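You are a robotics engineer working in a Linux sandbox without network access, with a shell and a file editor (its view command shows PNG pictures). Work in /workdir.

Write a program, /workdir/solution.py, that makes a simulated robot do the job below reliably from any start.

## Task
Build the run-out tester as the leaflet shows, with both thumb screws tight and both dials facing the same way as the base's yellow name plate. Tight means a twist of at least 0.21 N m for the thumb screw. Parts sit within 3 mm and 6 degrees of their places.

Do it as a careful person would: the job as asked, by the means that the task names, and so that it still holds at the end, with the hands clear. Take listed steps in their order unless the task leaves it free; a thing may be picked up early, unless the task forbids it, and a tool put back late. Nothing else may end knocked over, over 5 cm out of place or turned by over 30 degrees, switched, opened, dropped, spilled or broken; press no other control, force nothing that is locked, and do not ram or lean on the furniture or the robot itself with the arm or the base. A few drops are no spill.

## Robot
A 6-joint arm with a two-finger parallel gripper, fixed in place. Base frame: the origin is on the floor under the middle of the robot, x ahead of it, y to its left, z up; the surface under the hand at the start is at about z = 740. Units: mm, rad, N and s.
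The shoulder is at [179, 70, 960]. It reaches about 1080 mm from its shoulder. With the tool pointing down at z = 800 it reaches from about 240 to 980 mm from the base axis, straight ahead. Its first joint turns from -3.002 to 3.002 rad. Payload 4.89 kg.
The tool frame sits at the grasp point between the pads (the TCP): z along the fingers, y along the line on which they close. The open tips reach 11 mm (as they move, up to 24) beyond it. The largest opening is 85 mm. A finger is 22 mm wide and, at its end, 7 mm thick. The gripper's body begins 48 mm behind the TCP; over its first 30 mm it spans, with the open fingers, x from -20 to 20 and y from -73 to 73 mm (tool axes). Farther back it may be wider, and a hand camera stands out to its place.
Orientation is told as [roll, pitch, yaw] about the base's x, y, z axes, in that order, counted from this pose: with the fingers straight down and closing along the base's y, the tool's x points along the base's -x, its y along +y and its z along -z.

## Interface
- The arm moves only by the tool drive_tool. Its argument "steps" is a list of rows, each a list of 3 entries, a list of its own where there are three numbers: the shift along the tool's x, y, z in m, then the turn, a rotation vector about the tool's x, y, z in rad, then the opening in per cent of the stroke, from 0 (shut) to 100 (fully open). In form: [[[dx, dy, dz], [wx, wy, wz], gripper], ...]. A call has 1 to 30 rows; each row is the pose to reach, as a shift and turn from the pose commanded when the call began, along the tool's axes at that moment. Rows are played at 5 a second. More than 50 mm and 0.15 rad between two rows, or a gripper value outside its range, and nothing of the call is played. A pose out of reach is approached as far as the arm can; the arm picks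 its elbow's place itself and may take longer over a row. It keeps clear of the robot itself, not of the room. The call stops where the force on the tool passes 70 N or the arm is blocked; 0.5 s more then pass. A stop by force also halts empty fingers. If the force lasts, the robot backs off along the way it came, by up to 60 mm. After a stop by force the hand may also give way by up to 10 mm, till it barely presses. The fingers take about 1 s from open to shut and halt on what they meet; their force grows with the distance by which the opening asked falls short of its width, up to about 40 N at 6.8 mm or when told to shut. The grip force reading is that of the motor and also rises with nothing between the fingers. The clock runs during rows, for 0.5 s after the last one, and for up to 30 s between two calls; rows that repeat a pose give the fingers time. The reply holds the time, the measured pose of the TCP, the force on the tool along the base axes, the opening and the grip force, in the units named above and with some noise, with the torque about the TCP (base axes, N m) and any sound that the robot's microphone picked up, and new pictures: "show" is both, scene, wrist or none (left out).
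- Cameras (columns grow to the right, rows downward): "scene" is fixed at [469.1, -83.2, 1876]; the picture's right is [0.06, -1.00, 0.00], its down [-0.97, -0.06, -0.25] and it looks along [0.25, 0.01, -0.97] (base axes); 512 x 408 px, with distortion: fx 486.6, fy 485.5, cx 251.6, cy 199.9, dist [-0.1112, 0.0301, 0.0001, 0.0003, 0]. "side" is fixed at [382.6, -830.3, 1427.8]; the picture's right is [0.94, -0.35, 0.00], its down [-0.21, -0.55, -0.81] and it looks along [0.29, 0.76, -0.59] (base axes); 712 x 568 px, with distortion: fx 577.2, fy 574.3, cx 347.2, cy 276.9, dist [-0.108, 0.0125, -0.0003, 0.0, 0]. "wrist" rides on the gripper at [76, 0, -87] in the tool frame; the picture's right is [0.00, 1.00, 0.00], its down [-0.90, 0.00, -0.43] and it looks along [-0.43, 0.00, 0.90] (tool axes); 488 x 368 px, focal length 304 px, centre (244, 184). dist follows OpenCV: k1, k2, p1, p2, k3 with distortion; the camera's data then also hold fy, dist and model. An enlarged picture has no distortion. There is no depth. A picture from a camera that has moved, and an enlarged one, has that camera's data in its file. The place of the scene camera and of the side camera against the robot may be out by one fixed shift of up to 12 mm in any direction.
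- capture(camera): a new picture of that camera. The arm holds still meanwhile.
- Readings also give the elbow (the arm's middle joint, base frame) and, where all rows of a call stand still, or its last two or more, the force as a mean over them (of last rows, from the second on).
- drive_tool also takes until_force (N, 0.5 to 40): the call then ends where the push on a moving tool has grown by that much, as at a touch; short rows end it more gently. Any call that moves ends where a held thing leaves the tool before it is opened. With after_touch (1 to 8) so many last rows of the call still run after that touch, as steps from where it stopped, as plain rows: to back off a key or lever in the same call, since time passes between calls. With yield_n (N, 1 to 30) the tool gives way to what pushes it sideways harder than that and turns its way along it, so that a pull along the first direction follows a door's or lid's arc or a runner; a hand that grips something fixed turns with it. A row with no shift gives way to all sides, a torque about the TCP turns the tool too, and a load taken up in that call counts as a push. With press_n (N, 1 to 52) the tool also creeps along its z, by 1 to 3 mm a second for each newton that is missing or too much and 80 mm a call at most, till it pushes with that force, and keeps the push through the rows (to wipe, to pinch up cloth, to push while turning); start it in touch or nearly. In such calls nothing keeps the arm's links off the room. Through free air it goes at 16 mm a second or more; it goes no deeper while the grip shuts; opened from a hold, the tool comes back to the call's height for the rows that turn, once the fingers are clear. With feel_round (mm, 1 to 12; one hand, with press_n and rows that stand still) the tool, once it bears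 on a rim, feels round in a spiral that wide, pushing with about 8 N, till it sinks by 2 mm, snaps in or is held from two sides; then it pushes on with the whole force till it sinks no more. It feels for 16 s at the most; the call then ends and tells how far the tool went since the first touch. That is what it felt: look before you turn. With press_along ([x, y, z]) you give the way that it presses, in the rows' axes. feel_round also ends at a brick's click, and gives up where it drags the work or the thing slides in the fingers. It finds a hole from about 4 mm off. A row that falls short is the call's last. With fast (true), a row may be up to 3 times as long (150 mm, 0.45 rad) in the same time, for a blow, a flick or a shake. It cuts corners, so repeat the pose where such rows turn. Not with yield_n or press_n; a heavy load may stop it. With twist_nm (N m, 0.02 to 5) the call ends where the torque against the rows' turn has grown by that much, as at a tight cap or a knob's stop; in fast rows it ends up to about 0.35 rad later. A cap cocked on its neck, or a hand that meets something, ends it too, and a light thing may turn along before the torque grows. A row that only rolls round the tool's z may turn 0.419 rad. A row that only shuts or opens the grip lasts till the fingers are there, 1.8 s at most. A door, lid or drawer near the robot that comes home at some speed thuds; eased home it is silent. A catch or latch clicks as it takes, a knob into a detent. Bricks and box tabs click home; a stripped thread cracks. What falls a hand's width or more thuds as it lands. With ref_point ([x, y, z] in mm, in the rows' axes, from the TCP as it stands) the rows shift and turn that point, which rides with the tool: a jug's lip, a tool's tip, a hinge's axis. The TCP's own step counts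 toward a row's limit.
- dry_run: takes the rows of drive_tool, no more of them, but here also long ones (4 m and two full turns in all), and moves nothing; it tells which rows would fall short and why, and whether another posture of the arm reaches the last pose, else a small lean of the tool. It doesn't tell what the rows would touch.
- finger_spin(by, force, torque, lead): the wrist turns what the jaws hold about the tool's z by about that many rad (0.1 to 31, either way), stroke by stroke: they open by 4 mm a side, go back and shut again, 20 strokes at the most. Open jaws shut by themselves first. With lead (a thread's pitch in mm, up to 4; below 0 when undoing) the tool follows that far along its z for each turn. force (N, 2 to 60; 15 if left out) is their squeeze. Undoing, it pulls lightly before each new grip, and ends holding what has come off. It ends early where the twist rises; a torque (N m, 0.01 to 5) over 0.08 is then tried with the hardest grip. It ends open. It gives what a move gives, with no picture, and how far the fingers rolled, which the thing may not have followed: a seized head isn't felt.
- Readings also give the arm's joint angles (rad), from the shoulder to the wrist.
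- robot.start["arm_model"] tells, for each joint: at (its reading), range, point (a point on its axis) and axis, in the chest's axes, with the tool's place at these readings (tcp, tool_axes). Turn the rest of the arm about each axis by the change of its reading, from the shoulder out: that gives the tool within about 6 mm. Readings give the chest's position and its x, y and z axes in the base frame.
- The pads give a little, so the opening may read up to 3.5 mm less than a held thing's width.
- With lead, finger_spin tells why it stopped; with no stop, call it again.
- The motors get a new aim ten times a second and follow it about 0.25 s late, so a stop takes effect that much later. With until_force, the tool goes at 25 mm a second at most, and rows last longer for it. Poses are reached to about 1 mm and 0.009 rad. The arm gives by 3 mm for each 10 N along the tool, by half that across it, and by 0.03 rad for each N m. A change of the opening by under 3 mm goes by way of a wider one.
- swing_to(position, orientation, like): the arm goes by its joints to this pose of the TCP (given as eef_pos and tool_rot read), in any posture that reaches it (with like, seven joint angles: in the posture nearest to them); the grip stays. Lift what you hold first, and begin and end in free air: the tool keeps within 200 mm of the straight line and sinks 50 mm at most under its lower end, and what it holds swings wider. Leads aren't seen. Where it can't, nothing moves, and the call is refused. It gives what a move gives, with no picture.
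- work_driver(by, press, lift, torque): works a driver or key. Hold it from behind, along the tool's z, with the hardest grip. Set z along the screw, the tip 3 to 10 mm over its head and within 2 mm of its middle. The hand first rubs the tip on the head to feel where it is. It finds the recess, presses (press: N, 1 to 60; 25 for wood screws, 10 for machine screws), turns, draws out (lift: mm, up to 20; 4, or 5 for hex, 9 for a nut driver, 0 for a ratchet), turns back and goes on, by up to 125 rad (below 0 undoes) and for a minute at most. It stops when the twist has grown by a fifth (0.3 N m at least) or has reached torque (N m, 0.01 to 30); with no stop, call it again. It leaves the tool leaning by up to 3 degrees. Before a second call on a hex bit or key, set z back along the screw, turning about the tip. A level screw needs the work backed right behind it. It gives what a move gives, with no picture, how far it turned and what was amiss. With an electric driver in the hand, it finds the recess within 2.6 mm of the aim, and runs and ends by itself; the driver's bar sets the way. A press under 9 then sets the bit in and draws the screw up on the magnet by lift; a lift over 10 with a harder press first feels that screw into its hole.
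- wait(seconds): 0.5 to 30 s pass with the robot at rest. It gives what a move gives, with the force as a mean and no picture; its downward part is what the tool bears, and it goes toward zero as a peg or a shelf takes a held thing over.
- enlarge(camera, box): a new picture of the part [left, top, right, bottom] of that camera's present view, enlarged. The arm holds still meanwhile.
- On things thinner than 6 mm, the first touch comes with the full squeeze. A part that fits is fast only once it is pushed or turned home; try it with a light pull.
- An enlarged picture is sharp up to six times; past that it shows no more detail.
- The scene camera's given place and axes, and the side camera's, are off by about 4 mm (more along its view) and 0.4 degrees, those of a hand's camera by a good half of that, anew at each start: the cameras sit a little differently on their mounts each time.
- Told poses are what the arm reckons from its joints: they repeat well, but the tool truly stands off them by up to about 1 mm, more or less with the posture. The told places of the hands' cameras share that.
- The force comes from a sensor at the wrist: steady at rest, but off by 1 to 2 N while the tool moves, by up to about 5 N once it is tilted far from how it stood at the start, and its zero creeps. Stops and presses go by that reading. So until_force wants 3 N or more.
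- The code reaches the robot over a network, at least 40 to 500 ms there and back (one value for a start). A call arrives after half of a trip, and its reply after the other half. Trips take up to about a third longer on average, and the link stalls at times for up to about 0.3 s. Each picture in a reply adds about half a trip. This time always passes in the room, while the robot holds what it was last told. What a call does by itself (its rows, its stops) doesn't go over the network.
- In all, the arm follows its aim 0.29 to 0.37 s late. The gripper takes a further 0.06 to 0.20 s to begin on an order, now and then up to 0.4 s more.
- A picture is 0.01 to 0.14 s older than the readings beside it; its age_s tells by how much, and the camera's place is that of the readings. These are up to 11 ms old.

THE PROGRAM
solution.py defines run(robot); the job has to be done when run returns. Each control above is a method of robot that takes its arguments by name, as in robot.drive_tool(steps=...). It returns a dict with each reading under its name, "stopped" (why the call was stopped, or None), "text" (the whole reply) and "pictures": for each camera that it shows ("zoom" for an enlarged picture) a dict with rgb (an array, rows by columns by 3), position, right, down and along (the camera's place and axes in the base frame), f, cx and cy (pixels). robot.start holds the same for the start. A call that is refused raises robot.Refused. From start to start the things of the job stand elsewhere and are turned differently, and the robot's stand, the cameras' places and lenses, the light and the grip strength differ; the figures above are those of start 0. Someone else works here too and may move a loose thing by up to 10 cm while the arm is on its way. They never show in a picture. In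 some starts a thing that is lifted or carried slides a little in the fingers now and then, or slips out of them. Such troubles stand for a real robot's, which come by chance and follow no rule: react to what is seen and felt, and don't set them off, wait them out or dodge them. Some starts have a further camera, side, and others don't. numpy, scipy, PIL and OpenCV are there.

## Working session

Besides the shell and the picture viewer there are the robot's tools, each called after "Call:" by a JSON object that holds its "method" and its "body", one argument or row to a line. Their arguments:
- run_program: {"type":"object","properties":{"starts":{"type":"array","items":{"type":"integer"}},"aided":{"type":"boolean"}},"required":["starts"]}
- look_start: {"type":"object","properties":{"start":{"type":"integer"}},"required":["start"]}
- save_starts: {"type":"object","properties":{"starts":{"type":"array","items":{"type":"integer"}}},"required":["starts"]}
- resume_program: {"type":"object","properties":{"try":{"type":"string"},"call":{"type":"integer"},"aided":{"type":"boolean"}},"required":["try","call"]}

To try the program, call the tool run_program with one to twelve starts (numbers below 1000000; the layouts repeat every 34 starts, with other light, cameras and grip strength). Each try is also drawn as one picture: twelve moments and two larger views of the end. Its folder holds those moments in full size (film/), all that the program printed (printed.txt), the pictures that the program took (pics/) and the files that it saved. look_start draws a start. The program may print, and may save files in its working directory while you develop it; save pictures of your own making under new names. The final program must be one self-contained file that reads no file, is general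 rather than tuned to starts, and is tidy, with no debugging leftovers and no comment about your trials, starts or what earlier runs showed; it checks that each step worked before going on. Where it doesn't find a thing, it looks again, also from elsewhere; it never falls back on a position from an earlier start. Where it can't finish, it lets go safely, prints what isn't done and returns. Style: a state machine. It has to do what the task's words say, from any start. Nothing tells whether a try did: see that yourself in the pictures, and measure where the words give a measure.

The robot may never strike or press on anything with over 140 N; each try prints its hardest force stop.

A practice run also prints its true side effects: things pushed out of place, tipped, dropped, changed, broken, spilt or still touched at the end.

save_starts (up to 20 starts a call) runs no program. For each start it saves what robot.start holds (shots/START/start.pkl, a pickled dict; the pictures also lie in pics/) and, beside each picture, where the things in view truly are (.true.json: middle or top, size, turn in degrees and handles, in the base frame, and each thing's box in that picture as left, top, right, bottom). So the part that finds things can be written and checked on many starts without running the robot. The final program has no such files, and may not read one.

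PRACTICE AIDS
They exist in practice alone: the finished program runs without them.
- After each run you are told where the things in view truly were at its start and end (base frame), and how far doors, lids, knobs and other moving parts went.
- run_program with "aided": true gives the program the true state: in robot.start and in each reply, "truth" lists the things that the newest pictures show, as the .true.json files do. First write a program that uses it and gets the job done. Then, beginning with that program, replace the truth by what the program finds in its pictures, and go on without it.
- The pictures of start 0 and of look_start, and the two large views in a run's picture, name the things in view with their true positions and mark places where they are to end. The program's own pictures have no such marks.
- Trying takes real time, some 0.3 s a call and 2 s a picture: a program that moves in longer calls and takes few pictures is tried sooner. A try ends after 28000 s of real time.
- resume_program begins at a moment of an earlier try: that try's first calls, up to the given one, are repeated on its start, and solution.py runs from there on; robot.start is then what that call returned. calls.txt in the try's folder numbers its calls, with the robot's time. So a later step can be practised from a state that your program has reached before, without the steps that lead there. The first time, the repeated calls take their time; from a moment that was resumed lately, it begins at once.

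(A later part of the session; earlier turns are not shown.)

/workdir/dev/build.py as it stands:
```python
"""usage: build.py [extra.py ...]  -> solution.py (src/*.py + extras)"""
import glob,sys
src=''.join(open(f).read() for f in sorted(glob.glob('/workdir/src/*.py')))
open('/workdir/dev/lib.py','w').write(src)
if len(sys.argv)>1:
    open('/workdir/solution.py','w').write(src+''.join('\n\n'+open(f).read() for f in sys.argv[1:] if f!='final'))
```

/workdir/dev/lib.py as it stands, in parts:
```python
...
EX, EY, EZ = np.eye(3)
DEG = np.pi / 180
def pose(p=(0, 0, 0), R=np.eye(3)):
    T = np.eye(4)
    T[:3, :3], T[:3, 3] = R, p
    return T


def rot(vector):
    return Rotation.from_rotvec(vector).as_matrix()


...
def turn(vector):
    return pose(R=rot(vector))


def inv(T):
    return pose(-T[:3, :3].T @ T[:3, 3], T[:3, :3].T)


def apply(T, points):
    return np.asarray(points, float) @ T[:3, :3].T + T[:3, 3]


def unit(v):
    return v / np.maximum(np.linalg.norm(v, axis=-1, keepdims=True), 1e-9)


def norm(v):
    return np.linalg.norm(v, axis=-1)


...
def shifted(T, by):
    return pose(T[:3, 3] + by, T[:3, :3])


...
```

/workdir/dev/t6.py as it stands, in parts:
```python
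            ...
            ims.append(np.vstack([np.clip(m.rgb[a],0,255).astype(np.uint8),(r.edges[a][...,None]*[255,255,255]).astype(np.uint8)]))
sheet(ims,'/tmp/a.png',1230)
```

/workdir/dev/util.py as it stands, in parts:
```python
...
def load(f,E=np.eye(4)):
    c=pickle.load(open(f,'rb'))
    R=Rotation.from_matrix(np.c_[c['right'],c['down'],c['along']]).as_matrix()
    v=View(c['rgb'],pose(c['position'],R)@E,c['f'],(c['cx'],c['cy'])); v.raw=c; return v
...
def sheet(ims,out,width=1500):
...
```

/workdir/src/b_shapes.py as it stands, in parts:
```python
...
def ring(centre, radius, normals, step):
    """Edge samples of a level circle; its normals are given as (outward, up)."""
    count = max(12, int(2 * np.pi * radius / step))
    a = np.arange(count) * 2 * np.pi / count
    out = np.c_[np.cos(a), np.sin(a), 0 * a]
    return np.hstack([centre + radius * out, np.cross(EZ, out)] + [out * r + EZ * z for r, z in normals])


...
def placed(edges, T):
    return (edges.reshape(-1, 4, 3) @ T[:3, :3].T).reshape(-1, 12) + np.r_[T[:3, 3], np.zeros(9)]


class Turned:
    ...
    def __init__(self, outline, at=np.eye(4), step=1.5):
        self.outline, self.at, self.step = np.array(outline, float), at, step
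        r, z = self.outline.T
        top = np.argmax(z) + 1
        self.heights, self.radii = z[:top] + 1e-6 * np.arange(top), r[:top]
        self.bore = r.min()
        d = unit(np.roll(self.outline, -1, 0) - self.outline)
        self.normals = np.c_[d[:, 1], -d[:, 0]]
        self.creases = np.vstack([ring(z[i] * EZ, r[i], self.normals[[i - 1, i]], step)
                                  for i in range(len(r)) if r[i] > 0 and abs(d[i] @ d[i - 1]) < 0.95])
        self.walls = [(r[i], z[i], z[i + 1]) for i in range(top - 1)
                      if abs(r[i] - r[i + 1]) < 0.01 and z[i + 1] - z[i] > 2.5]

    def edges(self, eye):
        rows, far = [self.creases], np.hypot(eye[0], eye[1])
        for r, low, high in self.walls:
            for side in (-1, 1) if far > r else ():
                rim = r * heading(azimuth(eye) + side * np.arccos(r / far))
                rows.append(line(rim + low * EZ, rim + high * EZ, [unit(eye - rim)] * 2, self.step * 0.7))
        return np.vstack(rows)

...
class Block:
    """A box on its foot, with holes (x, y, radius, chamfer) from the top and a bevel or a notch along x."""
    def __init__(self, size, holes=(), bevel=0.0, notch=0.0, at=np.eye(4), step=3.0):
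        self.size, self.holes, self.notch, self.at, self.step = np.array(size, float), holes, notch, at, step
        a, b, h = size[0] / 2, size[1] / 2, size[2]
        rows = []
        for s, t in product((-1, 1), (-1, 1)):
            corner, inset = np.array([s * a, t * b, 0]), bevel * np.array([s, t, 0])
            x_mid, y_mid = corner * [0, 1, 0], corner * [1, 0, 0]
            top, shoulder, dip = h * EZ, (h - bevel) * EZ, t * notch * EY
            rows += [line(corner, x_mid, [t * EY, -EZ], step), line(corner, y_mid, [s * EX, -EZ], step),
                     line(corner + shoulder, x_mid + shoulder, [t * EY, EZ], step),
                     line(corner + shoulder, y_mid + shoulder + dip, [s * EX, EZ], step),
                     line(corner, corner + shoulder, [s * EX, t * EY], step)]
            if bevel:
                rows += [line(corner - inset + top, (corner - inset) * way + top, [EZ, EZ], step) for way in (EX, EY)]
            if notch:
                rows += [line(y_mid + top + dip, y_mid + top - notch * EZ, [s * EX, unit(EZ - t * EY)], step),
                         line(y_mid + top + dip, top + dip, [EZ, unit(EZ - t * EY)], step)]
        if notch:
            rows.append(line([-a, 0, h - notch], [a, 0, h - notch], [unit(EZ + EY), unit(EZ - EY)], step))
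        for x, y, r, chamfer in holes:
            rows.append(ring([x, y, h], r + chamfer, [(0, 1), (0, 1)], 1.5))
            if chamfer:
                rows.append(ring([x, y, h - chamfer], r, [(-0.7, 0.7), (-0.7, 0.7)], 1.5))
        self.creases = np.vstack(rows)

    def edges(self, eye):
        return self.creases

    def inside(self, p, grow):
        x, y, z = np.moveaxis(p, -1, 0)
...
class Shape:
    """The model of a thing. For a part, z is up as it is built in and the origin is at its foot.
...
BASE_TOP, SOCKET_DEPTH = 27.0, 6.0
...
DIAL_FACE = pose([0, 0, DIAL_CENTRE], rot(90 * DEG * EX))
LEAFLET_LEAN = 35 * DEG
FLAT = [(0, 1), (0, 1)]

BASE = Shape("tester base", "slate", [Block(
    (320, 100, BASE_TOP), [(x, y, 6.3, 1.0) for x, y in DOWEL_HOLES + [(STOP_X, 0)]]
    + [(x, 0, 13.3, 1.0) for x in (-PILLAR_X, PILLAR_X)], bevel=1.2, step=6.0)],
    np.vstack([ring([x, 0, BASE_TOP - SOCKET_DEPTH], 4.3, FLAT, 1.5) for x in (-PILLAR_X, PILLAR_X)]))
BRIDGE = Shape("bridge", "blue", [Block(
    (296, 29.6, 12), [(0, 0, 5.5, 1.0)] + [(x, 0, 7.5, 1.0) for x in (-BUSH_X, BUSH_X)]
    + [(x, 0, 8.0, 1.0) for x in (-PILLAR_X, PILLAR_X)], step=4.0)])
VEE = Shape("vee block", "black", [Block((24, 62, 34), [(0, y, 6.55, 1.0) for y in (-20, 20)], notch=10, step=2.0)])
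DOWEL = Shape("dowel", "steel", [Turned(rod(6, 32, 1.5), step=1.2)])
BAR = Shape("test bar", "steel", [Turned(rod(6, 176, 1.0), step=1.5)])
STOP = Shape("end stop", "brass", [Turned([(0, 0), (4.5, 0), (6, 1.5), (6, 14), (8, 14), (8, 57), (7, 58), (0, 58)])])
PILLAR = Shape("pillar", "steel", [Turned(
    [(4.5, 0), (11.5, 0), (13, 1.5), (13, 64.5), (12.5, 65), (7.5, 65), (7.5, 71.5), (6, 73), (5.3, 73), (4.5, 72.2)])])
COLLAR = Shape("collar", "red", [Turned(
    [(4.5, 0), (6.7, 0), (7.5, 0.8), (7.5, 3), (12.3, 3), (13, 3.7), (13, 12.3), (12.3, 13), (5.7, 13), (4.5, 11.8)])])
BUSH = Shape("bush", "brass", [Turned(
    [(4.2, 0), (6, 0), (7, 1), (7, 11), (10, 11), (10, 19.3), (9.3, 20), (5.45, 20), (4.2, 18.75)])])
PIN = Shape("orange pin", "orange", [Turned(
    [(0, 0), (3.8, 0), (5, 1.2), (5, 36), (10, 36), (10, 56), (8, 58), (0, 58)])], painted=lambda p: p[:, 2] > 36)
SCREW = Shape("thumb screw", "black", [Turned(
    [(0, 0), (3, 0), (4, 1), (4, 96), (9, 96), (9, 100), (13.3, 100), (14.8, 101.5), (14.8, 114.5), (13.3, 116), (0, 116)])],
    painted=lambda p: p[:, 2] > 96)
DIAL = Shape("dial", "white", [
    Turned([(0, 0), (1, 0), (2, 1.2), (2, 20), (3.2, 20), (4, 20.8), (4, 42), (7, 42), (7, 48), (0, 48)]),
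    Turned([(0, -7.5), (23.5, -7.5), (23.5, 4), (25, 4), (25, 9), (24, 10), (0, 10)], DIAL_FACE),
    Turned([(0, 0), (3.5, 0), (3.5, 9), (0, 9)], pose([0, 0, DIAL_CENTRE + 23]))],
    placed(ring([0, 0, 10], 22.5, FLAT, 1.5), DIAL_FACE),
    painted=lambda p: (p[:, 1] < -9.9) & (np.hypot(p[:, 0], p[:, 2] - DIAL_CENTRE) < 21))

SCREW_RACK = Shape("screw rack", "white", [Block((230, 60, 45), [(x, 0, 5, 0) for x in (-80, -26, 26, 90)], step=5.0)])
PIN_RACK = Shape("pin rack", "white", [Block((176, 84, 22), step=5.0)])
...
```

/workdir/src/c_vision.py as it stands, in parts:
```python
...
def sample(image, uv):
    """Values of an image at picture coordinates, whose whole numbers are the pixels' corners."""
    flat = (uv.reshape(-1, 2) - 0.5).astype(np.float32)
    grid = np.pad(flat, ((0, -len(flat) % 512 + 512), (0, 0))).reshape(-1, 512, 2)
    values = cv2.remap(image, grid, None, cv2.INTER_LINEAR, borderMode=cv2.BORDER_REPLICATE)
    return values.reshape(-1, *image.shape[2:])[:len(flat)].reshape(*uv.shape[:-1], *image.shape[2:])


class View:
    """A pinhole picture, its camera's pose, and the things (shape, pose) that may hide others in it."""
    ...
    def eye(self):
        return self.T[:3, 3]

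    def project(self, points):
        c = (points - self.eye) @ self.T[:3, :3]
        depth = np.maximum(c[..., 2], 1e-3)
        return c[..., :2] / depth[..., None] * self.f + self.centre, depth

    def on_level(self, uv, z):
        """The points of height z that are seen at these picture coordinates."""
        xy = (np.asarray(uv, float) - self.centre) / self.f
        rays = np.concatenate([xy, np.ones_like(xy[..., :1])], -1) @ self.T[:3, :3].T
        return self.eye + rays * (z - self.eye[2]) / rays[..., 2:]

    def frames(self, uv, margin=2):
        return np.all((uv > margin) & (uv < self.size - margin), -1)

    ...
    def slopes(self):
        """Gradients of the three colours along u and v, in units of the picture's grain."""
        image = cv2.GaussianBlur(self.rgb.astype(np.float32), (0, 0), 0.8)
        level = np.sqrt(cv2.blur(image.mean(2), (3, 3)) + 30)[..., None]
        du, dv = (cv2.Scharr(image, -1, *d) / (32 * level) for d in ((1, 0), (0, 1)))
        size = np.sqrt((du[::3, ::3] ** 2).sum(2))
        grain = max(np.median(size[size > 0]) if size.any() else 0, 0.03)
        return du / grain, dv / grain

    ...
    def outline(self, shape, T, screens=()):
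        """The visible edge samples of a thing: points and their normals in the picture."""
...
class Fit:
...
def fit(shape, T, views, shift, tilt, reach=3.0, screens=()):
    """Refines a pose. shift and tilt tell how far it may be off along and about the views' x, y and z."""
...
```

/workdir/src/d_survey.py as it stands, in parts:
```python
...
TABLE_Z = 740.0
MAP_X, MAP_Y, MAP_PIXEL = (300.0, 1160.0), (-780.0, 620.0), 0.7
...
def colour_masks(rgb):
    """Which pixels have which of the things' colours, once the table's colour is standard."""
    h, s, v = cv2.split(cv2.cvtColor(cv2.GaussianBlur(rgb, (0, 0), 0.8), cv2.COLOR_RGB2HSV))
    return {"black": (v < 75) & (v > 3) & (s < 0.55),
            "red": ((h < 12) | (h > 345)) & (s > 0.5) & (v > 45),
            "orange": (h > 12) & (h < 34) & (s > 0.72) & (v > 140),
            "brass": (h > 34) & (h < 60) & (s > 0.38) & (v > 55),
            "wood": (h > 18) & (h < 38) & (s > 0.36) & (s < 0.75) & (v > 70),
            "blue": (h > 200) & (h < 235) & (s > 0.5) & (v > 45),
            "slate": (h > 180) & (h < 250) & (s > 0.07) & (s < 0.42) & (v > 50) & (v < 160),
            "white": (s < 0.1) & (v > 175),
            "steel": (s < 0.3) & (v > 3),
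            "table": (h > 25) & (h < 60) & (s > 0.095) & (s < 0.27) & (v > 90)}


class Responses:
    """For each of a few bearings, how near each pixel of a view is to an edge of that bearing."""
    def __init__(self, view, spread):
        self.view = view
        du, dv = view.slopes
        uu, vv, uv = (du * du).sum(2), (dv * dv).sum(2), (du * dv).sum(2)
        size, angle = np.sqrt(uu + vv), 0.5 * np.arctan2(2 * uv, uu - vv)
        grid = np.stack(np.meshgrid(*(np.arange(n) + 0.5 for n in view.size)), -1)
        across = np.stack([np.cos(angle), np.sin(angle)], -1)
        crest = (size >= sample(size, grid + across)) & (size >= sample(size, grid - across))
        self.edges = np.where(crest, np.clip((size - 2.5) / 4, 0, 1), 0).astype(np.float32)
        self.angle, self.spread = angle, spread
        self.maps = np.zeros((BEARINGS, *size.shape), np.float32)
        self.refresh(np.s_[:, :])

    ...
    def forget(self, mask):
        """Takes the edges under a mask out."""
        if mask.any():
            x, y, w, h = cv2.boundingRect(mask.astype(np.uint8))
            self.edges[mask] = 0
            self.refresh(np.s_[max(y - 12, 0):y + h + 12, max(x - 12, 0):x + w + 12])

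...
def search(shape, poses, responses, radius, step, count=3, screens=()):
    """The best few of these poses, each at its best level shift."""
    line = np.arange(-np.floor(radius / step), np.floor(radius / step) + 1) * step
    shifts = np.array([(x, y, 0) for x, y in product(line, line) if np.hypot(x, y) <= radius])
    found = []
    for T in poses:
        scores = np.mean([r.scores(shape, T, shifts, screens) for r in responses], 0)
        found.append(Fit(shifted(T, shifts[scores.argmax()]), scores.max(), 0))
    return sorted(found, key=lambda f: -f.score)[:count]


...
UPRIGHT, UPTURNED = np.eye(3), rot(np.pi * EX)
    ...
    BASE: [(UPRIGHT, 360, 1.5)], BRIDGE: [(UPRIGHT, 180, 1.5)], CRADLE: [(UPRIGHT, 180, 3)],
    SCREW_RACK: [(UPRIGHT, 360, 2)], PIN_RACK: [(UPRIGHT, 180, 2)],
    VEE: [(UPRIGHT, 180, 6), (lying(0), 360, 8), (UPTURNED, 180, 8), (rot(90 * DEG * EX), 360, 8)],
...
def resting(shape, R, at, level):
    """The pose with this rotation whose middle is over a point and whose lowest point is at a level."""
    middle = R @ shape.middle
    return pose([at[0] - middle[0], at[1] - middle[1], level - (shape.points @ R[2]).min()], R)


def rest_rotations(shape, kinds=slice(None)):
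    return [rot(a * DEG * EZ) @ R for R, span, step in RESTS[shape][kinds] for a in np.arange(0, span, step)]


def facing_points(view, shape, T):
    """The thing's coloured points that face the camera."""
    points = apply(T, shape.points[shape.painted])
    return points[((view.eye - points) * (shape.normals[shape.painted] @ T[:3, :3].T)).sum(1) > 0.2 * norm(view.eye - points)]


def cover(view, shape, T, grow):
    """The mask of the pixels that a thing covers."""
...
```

```bash
cd /workdir; python3 - <<'E'
s=open('src/b_shapes.py').read()
s=s.replace("""                      if abs(r[i] - r[i + 1]) < 0.01 and z[i + 1] - z[i] > 2.5]
""","""                      if abs(r[i] - r[i + 1]) < 0.01 and z[i + 1] - z[i] > 2.5]
        self.hulls = [np.vstack([ring(z[k] * EZ, r[k], [], 4.0)[:, :3] for k in (i, i + 1)])
                      for i in range(top - 1) if z[i + 1] > z[i]]
""")
s=s.replace("""        self.creases = np.vstack(rows)

    def edges(self, eye):
        return self.creases
""","""        self.creases = np.vstack(rows)
        self.hulls = [np.array(list(product((-a, a), (-b, b), (0, h))))]

    def edges(self, eye):
        return self.creases
""")
s=s.replace("LEAFLET_LEAN = 35 * DEG\n","LEAFLET_SHEET = turn(-60 * DEG * EY)\n")
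i=s.index('SCREW_RACK = ')
s=s[:i]+'''SCREW_RACK = Shape("screw rack", "white", [Block((230, 60, 45), [(x, 0, 4.8, 0) for x in (-79, -26, 28, 93)], step=5.0)])
PIN_RACK = Shape("pin rack", "white", [Block(
    (176, 84, 22), [(x, 23, 6.5, 0) for x in (-69, -23, 23, 69)] + [(x, -23, 5.7, 0) for x in (-40, 40)], step=5.0)])
CRADLE = Shape("cradle", "wood", [Block((130, 32, 7))] + [
    Block((12, 32, 21), notch=7, at=pose([x, 0, 0]), step=2.5) for x in (-59, 59)])
LEAFLET = Shape("leaflet", "paper", [Block((297, 420, 3), step=7.0, at=LEAFLET_SHEET @ pose([148.5, 0, 0]))], placed(np.vstack(
    [line([x, -201.5, 3], [x, 201.5, 3], [EZ, EZ], 7.0) for x in np.linspace(6.5, 267, 4)]
    + [line([6.5, y, 3], [267, y, 3], [EZ, EZ], 7.0) for y in np.linspace(-201.5, 201.5, 5)]), LEAFLET_SHEET))
NAME_PLATE = np.array(list(product((-26, 26), (-52, -28), (8, BASE_TOP))))


@dataclass(eq=False)
class Thing:
    shape: Shape
    T: np.ndarray
    built: bool = False

    @property
    def middle(self):
        return apply(self.T, self.shape.middle)

    @property
    def points(self):
        return apply(self.T, self.shape.points)
'''
open('src/b_shapes.py','w').write(s)

s=open('src/c_vision.py').read()
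s=s.replace('''        """Gradients of the three colours along u and v, in units of the picture's grain."""''','''        """Gradients of the three colours along u and v, in units of the picture's grain or of a soft shadow."""''')
s=s.replace("grain = max(np.median(size[size > 0]) if size.any() else 0, 0.03)","grain = np.clip(np.median(size[size > 0]) if size.any() else 0, 0.06, 0.1)")
s=s.replace('''    def frames(self, uv, margin=2):''','''    def cover(self, hulls, grow=0):
        """The mask of the pixels that convex bodies cover, grown by so many pixels."""
        mask = np.zeros(self.size[::-1], np.uint8)
        for points in hulls:
            uv, depth = self.project(points)
            if (depth > 10).sum() > 2:
                corners = cv2.convexHull(np.clip(uv[depth > 10], -2e4, 2e4).astype(np.int32))
                cv2.fillConvexPoly(mask, corners, 1)
                if grow:
                    cv2.polylines(mask, [corners], True, int(grow > 0), 2 * abs(grow))
        return mask > 0

    def frames(self, uv, margin=2):''')
open('src/c_vision.py','w').write(s)
s=open('src/b_shapes.py').read()
s=s.replace('''    def edges(self, eye):
        """Points and tangents''','''    def hulls(self, T):
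        return [apply(T @ s.at, points) for s in self.solids for points in s.hulls]

    def edges(self, eye):
        """Points and tangents''')
open('src/b_shapes.py','w').write(s)

s=open('src/d_survey.py').read()
s=s.replace('''            "steel": (s < 0.3) & (v > 3),
''','''            "steel": ((s < 0.085) | (h > 90) & (h < 300) & (s < 0.2)) & (v > 40),
''')
s=s.replace("np.clip((size - 2.5) / 4, 0, 1)","np.clip((size - 2.5) / 5, 0, 1)")
i=s.index('def facing_points')
s=s[:i]+'''def grown(mask, pixels):
    disc = cv2.getStructuringElement(cv2.MORPH_ELLIPSE, (2 * abs(pixels) + 1,) * 2)
    return (cv2.dilate if pixels > 0 else cv2.erode)(mask.astype(np.uint8), disc) > 0


def blobs(mask, least):
    """The pixel coordinates of each patch of a mask that has at least that many pixels, largest first."""
    _, labels, stats, _ = cv2.connectedComponentsWithStats(mask.astype(np.uint8))
    found = [np.argwhere(labels[y:y + h, x:x + w] == i)[:, ::-1] + [x + 0.5, y + 0.5]
             for i, (x, y, w, h, area) in enumerate(stats) if i and area >= least]
    return sorted(found, key=len, reverse=True)


def level_shifts(radius, step):
    line = np.arange(-np.floor(radius / step), np.floor(radius / step) + 1) * step
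    return np.array([(x, y, 0) for x, y in product(line, line) if np.hypot(x, y) <= radius])


class Chart:
    """A view straight down on the table, and what the things found in it so far explain."""

    def __init__(self, view, table):
        self.view, self.masks, self.responses = view, colour_masks(view.rgb), Responses(view, 1.2)
        self.explained = ~view.cover([table], 50) | grown(~view.rgb.any(2), 3)
        for shape, T in view.screens:
            self.explained |= view.cover(shape.hulls(T), 5)
        self.responses.forget(self.explained)
        self.things, self.evidence = [], {}

    def explain(self, thing):
        """Takes a thing out of the view, but for what lies on top of a flat one."""
        view, shape, T = self.view, thing.shape, thing.T
        mask = view.cover(shape.hulls(T), 4)
        if shape in DECKS:
            block = shape.solids[0]
            own = [ring([x, y, block.size[2]], r + c, [], 3.0)[:, :3] for x, y, r, c in block.holes]
            own = view.cover([apply(T, points) for points in own + [NAME_PLATE] * (shape is BASE)], 2)
            own |= self.masks[shape.colour] | self.masks["steel"] & (shape.colour == "white")
            mask &= own | ~view.cover([apply(T, block.hulls[0][1::2])], -2)
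        self.explained |= mask
        self.responses.forget(grown(mask, -2) | mask & ~grown(~self.explained & ~self.masks["table"], 3))
        self.things.append(thing)
        self.evidence = {}

    def patches(self, colour, least):
        mask = self.masks[colour] & ~self.explained
        return blobs(grown(grown(grown(mask, 1), -2), 1), least)

    def coloured_points(self, shape, T):
        """Points of a thing that show its colour. Steel mirrors the table but where it faces up."""
        points, normals = apply(T, shape.points[shape.painted]), shape.normals[shape.painted] @ T[:3, :3].T
        shown = normals[:, 2] > 0.6 if shape.colour == "steel" else True
        points = points[shown & ((unit(self.view.eye - points) * normals).sum(1) > 0.3)]
        return points[np.random.default_rng(0).permutation(len(points))[:120]]

    def likeness(self, colour, points, shifts):
        """How far the points have the colour, from -1 to 1, for each of these shifts."""
        if colour not in self.evidence:
            signs = np.where(self.masks[colour], 1, np.where(self.masks["table"], -1, -0.4)) * ~self.explained
            self.evidence[colour] = cv2.GaussianBlur(signs.astype(np.float32), (0, 0), 1.0)
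        view, middle = self.view, points.mean(0)
        at = view.project(points)[0] + (view.project(middle + shifts)[0] - view.project(middle)[0])[:, None]
        return sample(self.evidence[colour], at).mean(1)

    def levels(self, uv):
        """The heights on which a thing that shows at these pixels may rest."""
        found = [TABLE_Z]
        for deck in (t for t in self.things if t.shape in DECKS):
            top = deck.T[2, 3] + DECKS[deck.shape]
            local = apply(inv(deck.T), self.view.on_level(uv, top + 8))
            if np.all(abs(local[:, :2]) < deck.shape.high[:2] + 6, 1).mean() > 0.25:
                found.append(top)
        return found

    def guesses(self, shape, uv, rotations):
        """Poses of a shape that put its colour on a patch, the likeliest first."""
        found = []
        for level, R in product(self.levels(uv), rotations):
            T = resting(shape, R, self.view.on_level(uv.mean(0), level), level)
            points = self.coloured_points(shape, T)
            if len(points):
                to_patch = self.view.on_level(uv.mean(0), points[:, 2].mean()) - points.mean(0)
                own, patch = norm(points - points.mean(0)).max(), norm(uv - uv.mean(0)).max() * MAP_PIXEL
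                radius = 3 + abs(own - patch)
                shifts = to_patch + level_shifts(radius, max(1.2, radius / 9))
                scores = self.likeness(shape.colour, points, shifts)
                found.append((scores.max(), shifted(T, shifts[scores.argmax()])))
        return sorted(found, key=lambda f: -f[0])

    def rating(self, shape, T, shifts):
        points = self.coloured_points(shape, T)
        colour = self.likeness(shape.colour, points, shifts) if len(points) else 0
        return 0.7 * self.responses.scores(shape, T, shifts) + 0.3 * colour

    def explain_patch(self, shape, uv, rotations):
        """The pose of a shape that best accounts for a patch of its colour."""
        guesses, shifts, best = self.guesses(shape, uv, rotations), level_shifts(5.0, 0.7), Fit(np.eye(4), 0, 0)
        rated = []
        for likeness, T in guesses[:150]:
            if likeness > max(guesses[0][0] - 0.35, -0.2):
                scores = self.rating(shape, T, shifts)
                rated.append((scores.max(), shifted(T, shifts[scores.argmax()])))
        for score, T in sorted(rated, key=lambda r: -r[0])[:3]:
            fitted = fit(shape, T, [self.view], (3, 3, 0.01), (1e-4, 1e-4, 0.05), 2.0).T
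            best = max(best, Fit(T, score, 0), Fit(fitted, self.rating(shape, fitted, np.zeros((1, 3)))[0] + 0.01, 0),
                       key=lambda f: f.score)
        return best

    def find(self, shape, rotations):
        """Places of a shape in what is left of the view, the likeliest first."""
        least, most = PATCH_AREAS[shape]
        patches = [uv for uv in self.patches(shape.colour, least / MAP_PIXEL ** 2) if len(uv) * MAP_PIXEL ** 2 < most]
        return sorted((self.explain_patch(shape, uv, rotations) for uv in patches[:14]), key=lambda f: -f.score)

    def find_leaflet(self):
        """The leaflet is where the edges are densest; it leans away from the robot."""
        density = cv2.blur(self.responses.edges, (301, 201))
        at = self.view.on_level(np.unravel_index(density.argmax(), density.shape)[::-1], TABLE_Z + 100)
        poses = [pose([at[0] - 60, at[1], TABLE_Z], rot(a * DEG * EZ)) for a in np.arange(-24, 24.1, 1.0)]
        rough = search(LEAFLET, poses, [Responses(self.view, 3.0)], 130, 3.0)
        return max((fit(LEAFLET, f.T, [self.view], (5, 5, 1), (1e-4, 0.03, 0.03), 4.0) for f in rough), key=lambda f: f.score)


# Flat things on which others may lie, with the height of their tops.
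DECKS = {BASE: BASE_TOP, BRIDGE: 12.0, CRADLE: 10.0, SCREW_RACK: 45.0, PIN_RACK: 22.0}
# The least and the most area of its colour that a thing may show, merged with others or partly hidden.
PATCH_AREAS = {BASE: (8000, 60000), BRIDGE: (1200, 15000), SCREW_RACK: (4000, 25000), PIN_RACK: (5000, 25000),
               CRADLE: (500, 9000), DIAL: (400, 3500), VEE: (500, 9000), SCREW: (200, 6000), COLLAR: (90, 2000),
               PIN: (90, 2000), STOP: (100, 3000), BUSH: (80, 3000), PILLAR: (100, 4000), BAR: (120, 4000), DOWEL: (20, 1200)}
'''
s=s.replace("PIN_RACK: [(UPRIGHT, 180, 2)]","PIN_RACK: [(UPRIGHT, 360, 2)]")
s=s.replace('''    line = np.arange(-np.floor(radius / step), np.floor(radius / step) + 1) * step
    shifts = np.array([(x, y, 0) for x, y in product(line, line) if np.hypot(x, y) <= radius])
    found = []''','''    shifts, found = level_shifts(radius, step), []''')
open('src/d_survey.py','w').write(s)
E
cat > dev/t7.py <<'E'
from util import *
COUNTS={BASE:1,BRIDGE:1,SCREW_RACK:1,PIN_RACK:1,CRADLE:1,LEAFLET:1,DIAL:2,VEE:2,SCREW:2,COLLAR:2,PIN:1,STOP:1,BUSH:2,PILLAR:2,BAR:1,DOWEL:4}
def table_outline(view):
    uv=blobs(grown(colour_masks(view.rgb)['table'],-4),1000)[0]
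    return view.on_level(cv2.convexHull(uv.astype(np.float32))[:,0],TABLE_Z)
ims=[]
for n in map(int,sys.argv[1:]):
    rgb,T,f,c=pickle.load(open(f'/tmp/mos{n}.pkl','rb')); v=View(rgb.astype(np.float32),T,f,c)
    ch=Chart(v,table_outline(v)); print('start',n)
    for shape,k in COUNTS.items():
        t=time.time()
        fs=[ch.find_leaflet()] if shape is LEAFLET else ch.find(shape,rest_rotations(shape))
        print(' %s %.1fs'%(shape.name,time.time()-t),' '.join('%s%.2f'%('|' if i==k else '',f.score) for i,f in enumerate(fs[:k+2])),len(fs),end=';')
        for f in fs[:k]: ch.explain(Thing(shape,f.T))
    print()
    im=np.clip(v.rgb,0,255).astype(np.uint8); im[ch.masks['steel']&~ch.explained]=(0,255,255)
    for th in ch.things:
        for u,w in v.project(v.outline(th.shape,th.T)[0])[0]: cv2.circle(im,(int(u),int(w)),1,(255,0,255),-1)
    ims.append(cv2.resize(im[:1000,100:1950],None,fx=.8 if len(sys.argv)<4 else .4,fy=.8 if len(sys.argv)<4 else .4,interpolation=cv2.INTER_AREA))
sheet(ims,'/tmp/a.png')
E
python3 dev/build.py; rm /tmp/a.png; time python3 dev/t7.py 1 3
```

```text
start 1
 tester base 0.7s 0.75 1; bridge 0.2s 0.76 1; screw rack 1.2s 0.70 |0.30 0.27 3; pin rack 0.8s 0.71 |0.22 2; cradle 0.1s 0.64 1; leaflet 3.9s 0.62 1; dial 2.6s 0.73 0.57 |0.25 3; vee block 1.7s 0.70 0.67 |0.33 0.24 4; thumb screw 0.9s 0.69 0.64 2; collar 0.4s 0.73 0.39 2; orange pin 0.4s 0.63 1; end stop 0.5s 0.77 |0.46 0.26 3; bush 0.4s 0.72 0.69 2; pillar 0.4s 0.74 0.68 |0.13 3; test bar 0.1s 0.73 1; dowel 0.2s 0.48 0.47 0.42 0.41 4;
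start 3
 tester base 0.5s 0.72 1; bridge 0.2s 0.78 1; screw rack 1.3s 0.77 |0.73 0.27 3; pin rack 0.8s 0.76 |0.66 2; cradle 0.1s 0.75 1; leaflet 3.0s 0.68 1; dial 2.2s 0.76 0.71 |0.41 0.26 4; vee block 3.3s 0.74 0.70 |0.52 0.49 9; thumb screw 3.9s 0.65 0.51 |0.49 0.45 9; collar 0.2s 0.73 0.73 2; orange pin 0.3s 0.65 1; end stop 0.3s 0.75 |0.37 0.35 3; bush 0.3s 0.72 0.68 2; pillar 1.0s 0.75 0.58 |0.50 0.32 6; test bar 1.1s 0.74 |0.57 0.24 4; dowel 0.4s 0.54 0.53 0.53 0.52 |0.49 0.48 7;
real	0m44.153s
user	0m43.592s
sys	0m1.028s
```

View /tmp/a.png

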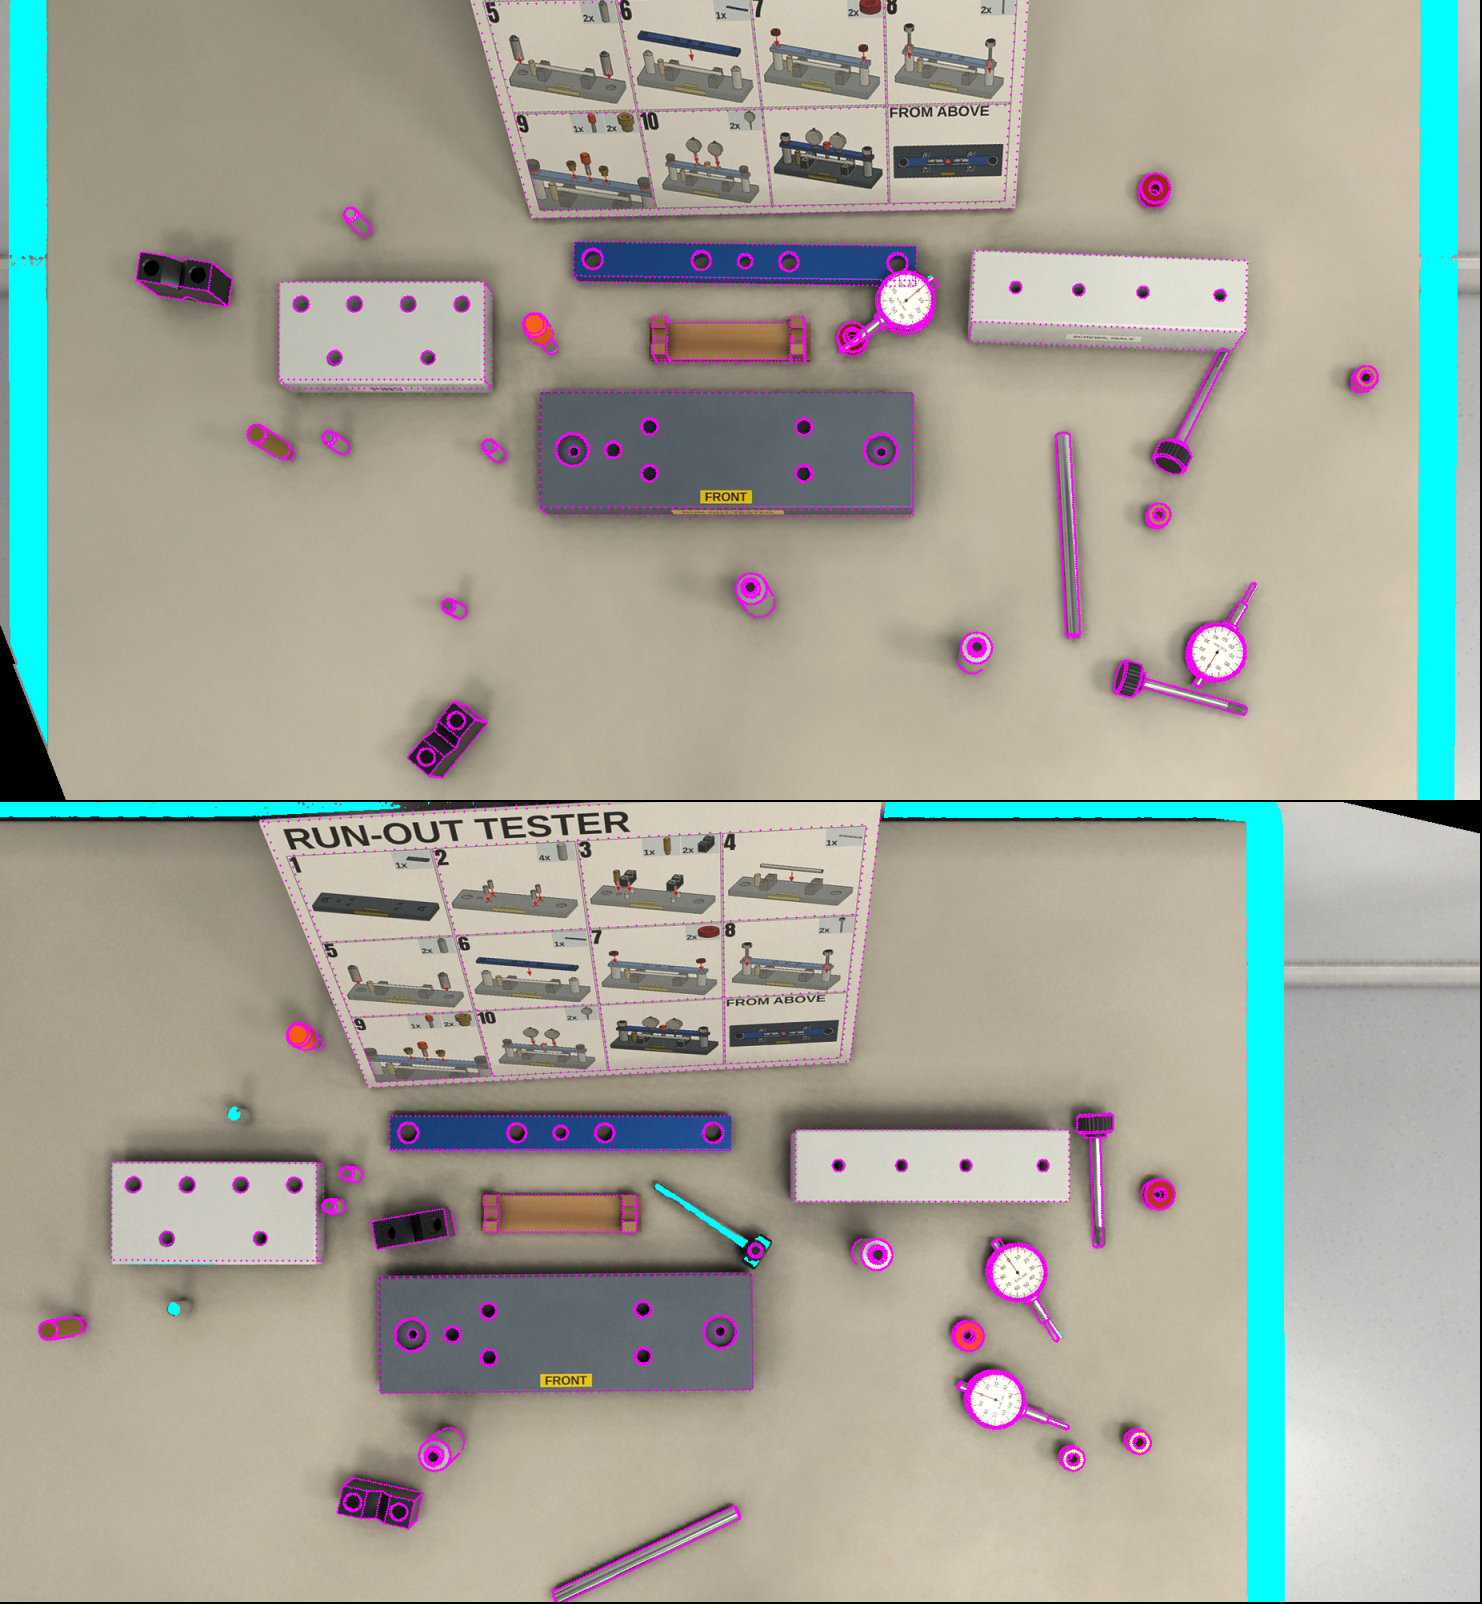

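```bash
cd /workdir; python3 - <<'E'
s=open('src/d_survey.py').read()
s=s.replace('''    return {"black": (v < 75) & (v > 3) & (s < 0.55),''','''    beige = (h > 25) & (h < 60) & (s > 0.095) & (s < 0.27)
    return {"black": (v < 90) & (v > 3) & (s < 0.55) & ~(beige & (v > 45)),''')
s=s.replace('''            "table": (h > 25) & (h < 60) & (s > 0.095) & (s < 0.27) & (v > 90)}''','''            "table": beige & (v > 45)}''')
s=s.replace('''        self.explained = ~view.cover([table], 50) | grown(~view.rgb.any(2), 3)
        for shape, T in view.screens:
            self.explained |= view.cover(shape.hulls(T), 5)
        self.responses.forget(self.explained)
        self.things, self.evidence = [], {}
''','''        self.explained = grown(~view.rgb.any(2), 3)
        for shape, T in view.screens:
            self.explained |= view.cover(shape.hulls(T), 5)
        self.responses.forget(self.explained)
        self.explained |= ~view.cover([table], -2)
        self.things, self.evidence, self.accounts = [], {}, {}
''')
i=s.index('    def coloured_points'); j=s.index('    def levels')
s=s[:i]+'''    def tints(self, shape, T):
        """Points of a thing that show its colour, and its bare ones. Steel mirrors the table but where it faces up."""
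        points, normals = apply(T, shape.points), shape.normals @ T[:3, :3].T
        facing, up = (unit(self.view.eye - points) * normals).sum(1) > 0.3, normals[:, 2] > 0.6
        groups = {shape.colour: shape.painted & (up if shape.colour == "steel" else True), "any": ~shape.painted & up}
        return {colour: np.random.default_rng(0).permutation(points[facing & group])[:120]
                for colour, group in groups.items() if (facing & group).any()}

    def likeness(self, tints, shifts):
        """How far the points have their colours, from -1 to 1, for each of these shifts."""
        view, table, scores = self.view, self.masks["table"], []
        for colour, points in tints.items():
            if colour not in self.evidence:
                signs = np.where(self.masks.get(colour, ~table), 1, np.where(table, -1, -0.4)) * ~self.explained
                self.evidence[colour] = cv2.GaussianBlur(signs.astype(np.float32), (0, 0), 1.0)
            middle = points.mean(0)
            at = view.project(points)[0] + (view.project(middle + shifts)[0] - view.project(middle)[0])[:, None]
            scores.append(sample(self.evidence[colour], at).mean(1))
        return np.mean(scores or [np.zeros(len(shifts))], 0)

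'''+s[j:]
i=s.index('            points = self.coloured_points(shape, T)\n            if len'); j=s.index('    def explain_patch')
s=s[:i]+'''            tints = self.tints(shape, T)
            if shape.colour in tints:
                points = tints[shape.colour]
                patch = self.view.on_level(uv, points[:, 2].mean()) - points.mean(0)
                excess = norm(patch - patch.mean(0)).max() - norm(points - points.mean(0)).max()
                shifts = patch.mean(0) + level_shifts(3 + abs(excess), max(1.2, abs(excess) / 9))
                if excess > 15:
                    shifts = np.vstack([shifts, patch[::len(patch) // 500 + 1]])
                scores = self.likeness(tints, shifts)
                found.append((scores.max(), shifted(T, shifts[scores.argmax()])))
        return sorted(found, key=lambda f: -f[0])

    def rating(self, shape, T, shifts=np.zeros((1, 3))):
        return 0.7 * self.responses.scores(shape, T, shifts) + 0.3 * self.likeness(self.tints(shape, T), shifts)

'''+s[j:]
s=s.replace("self.rating(shape, fitted, np.zeros((1, 3)))[0]","self.rating(shape, fitted)[0]")
i=s.index('    def find(self'); j=s.index('    def find_leaflet')
s=s[:i]+'''    def find(self, shape, rotations):
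        """The likeliest place of a shape in what is left of the view."""
        least, most = PATCH_AREAS[shape]
        found = [Fit(np.eye(4), 0, 0)]
        for uv in [p for p in self.patches(shape.colour, least / MAP_PIXEL ** 2) if len(p) * MAP_PIXEL ** 2 < most][:14]:
            key = shape, len(rotations), len(uv), *uv[0]
            if key not in self.accounts:
                self.accounts[key] = self.explain_patch(shape, uv, rotations)
            found.append(self.accounts[key])
        return max(found, key=lambda f: f.score)

'''+s[j:]
open('src/d_survey.py','w').write(s)
s=open('dev/t7.py').read()
i=s.index("        fs=["); j=s.index("    print()")
s=s[:i]+'''        print(' %s'%shape.name[-7:],end=' ')
        for i in range(k+1):
            if shape is LEAFLET and i: break
            f=ch.find_leaflet() if shape is LEAFLET else ch.find(shape,rest_rotations(shape))
            print('%s%.2f'%('|' if i==k else '',f.score),end=' ')
            if i<k and f.score>0: ch.explain(Thing(shape,f.T))
'''+s[j:]
open('dev/t7.py','w').write(s)
E
python3 dev/build.py; rm /tmp/a.png; time python3 dev/t7.py 1 2 3 6 9 18
```

```text
start 1
 er base 0.75 |0.00  bridge 0.76 |0.00  ew rack 0.70 |0.27  in rack 0.71 |0.00  cradle 0.63 |0.00  leaflet 0.62  dial 0.65 0.55 |0.00  e block 0.67 0.65 |0.00  b screw 0.59 0.54 |0.00  collar 0.73 0.39 |0.00  nge pin 0.63 |0.00  nd stop 0.77 |0.46  bush 0.72 0.69 |0.00  pillar 0.74 0.68 |0.13  est bar 0.73 |0.00  dowel 0.47 0.46 0.42 0.41 |0.00 
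start 2
 er base 0.74 |0.00  bridge 0.73 |0.00  ew rack 0.51 |0.25  in rack 0.71 |0.00  cradle 0.62 |0.00  leaflet 0.65  dial 0.67 0.64 |0.00  e block 0.70 0.68 |0.38  b screw 0.56 0.52 |0.44  collar 0.73 0.72 |0.00  nge pin 0.65 |0.00  nd stop 0.50 |0.34  bush 0.68 0.68 |0.00  pillar 0.69 0.68 |0.22  est bar 0.68 |0.48  dowel 0.58 0.55 0.55 0.42 |0.00 
start 3
 er base 0.72 |0.00  bridge 0.78 |0.00  ew rack 0.76 |0.27  in rack 0.76 |0.00  cradle 0.75 |0.00  leaflet 0.68  dial 0.66 0.63 |0.00  e block 0.70 0.66 |0.32  b screw 0.58 0.56 |0.46  collar 0.73 0.73 |0.00  nge pin 0.65 |0.00  nd stop 0.75 |0.36  bush 0.72 0.68 |0.00  pillar 0.75 0.58 |0.31  est bar 0.74 |0.50  dowel 0.53 0.52 0.51 0.48 |0.43 
start 6
 er base 0.67 |0.00  bridge 0.66 |0.00  ew rack 0.64 |0.27  in rack 0.69 |0.19  cradle 0.61 |0.00  leaflet 0.35  dial 0.63 0.61 |0.00  e block 0.72 0.71 |0.26  b screw 0.57 0.55 |0.31  collar 0.72 0.71 |0.00  nge pin 0.64 |0.00  nd stop 0.75 |0.54  bush 0.72 0.69 |0.00  pillar 0.62 0.62 |0.31  est bar 0.54 |0.16  dowel 0.52 0.52 0.39 0.32 |0.23 
start 9
 er base 0.69 |0.00  bridge 0.77 |0.00  ew rack 0.76 |0.28  in rack 0.73 |0.00  cradle 0.48 |0.00  leaflet 0.71  dial 0.64 0.53 |0.16  e block 0.72 0.63 |0.00  b screw 0.56 0.50 |0.00  collar 0.71 0.70 |0.00  nge pin 0.65 |0.00  nd stop 0.74 |0.43  bush 0.66 0.62 |0.00  pillar 0.77 0.74 |0.29  est bar 0.69 |0.00  dowel 0.46 0.45 0.43 0.34 |0.00 
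start 18
 er base 0.63 |0.00  bridge 0.65 |0.00  ew rack 0.41 |0.24  in rack 0.68 |0.00  cradle 0.66 |0.00  leaflet 0.71  dial 0.61 0.00 |0.00  e block 0.55 0.30 |0.00  b screw 0.38 0.30 |0.00  collar 0.72 0.69 |0.00  nge pin 0.64 |0.00  nd stop 0.60 |0.55  bush 0.78 0.71 |0.00  pillar 0.63 0.60 |0.13  est bar 0.59 |0.00  dowel 0.44 0.42 0.42 0.38 |0.00 
real	1m54.167s
user	1m53.523s
sys	0m2.152s
```

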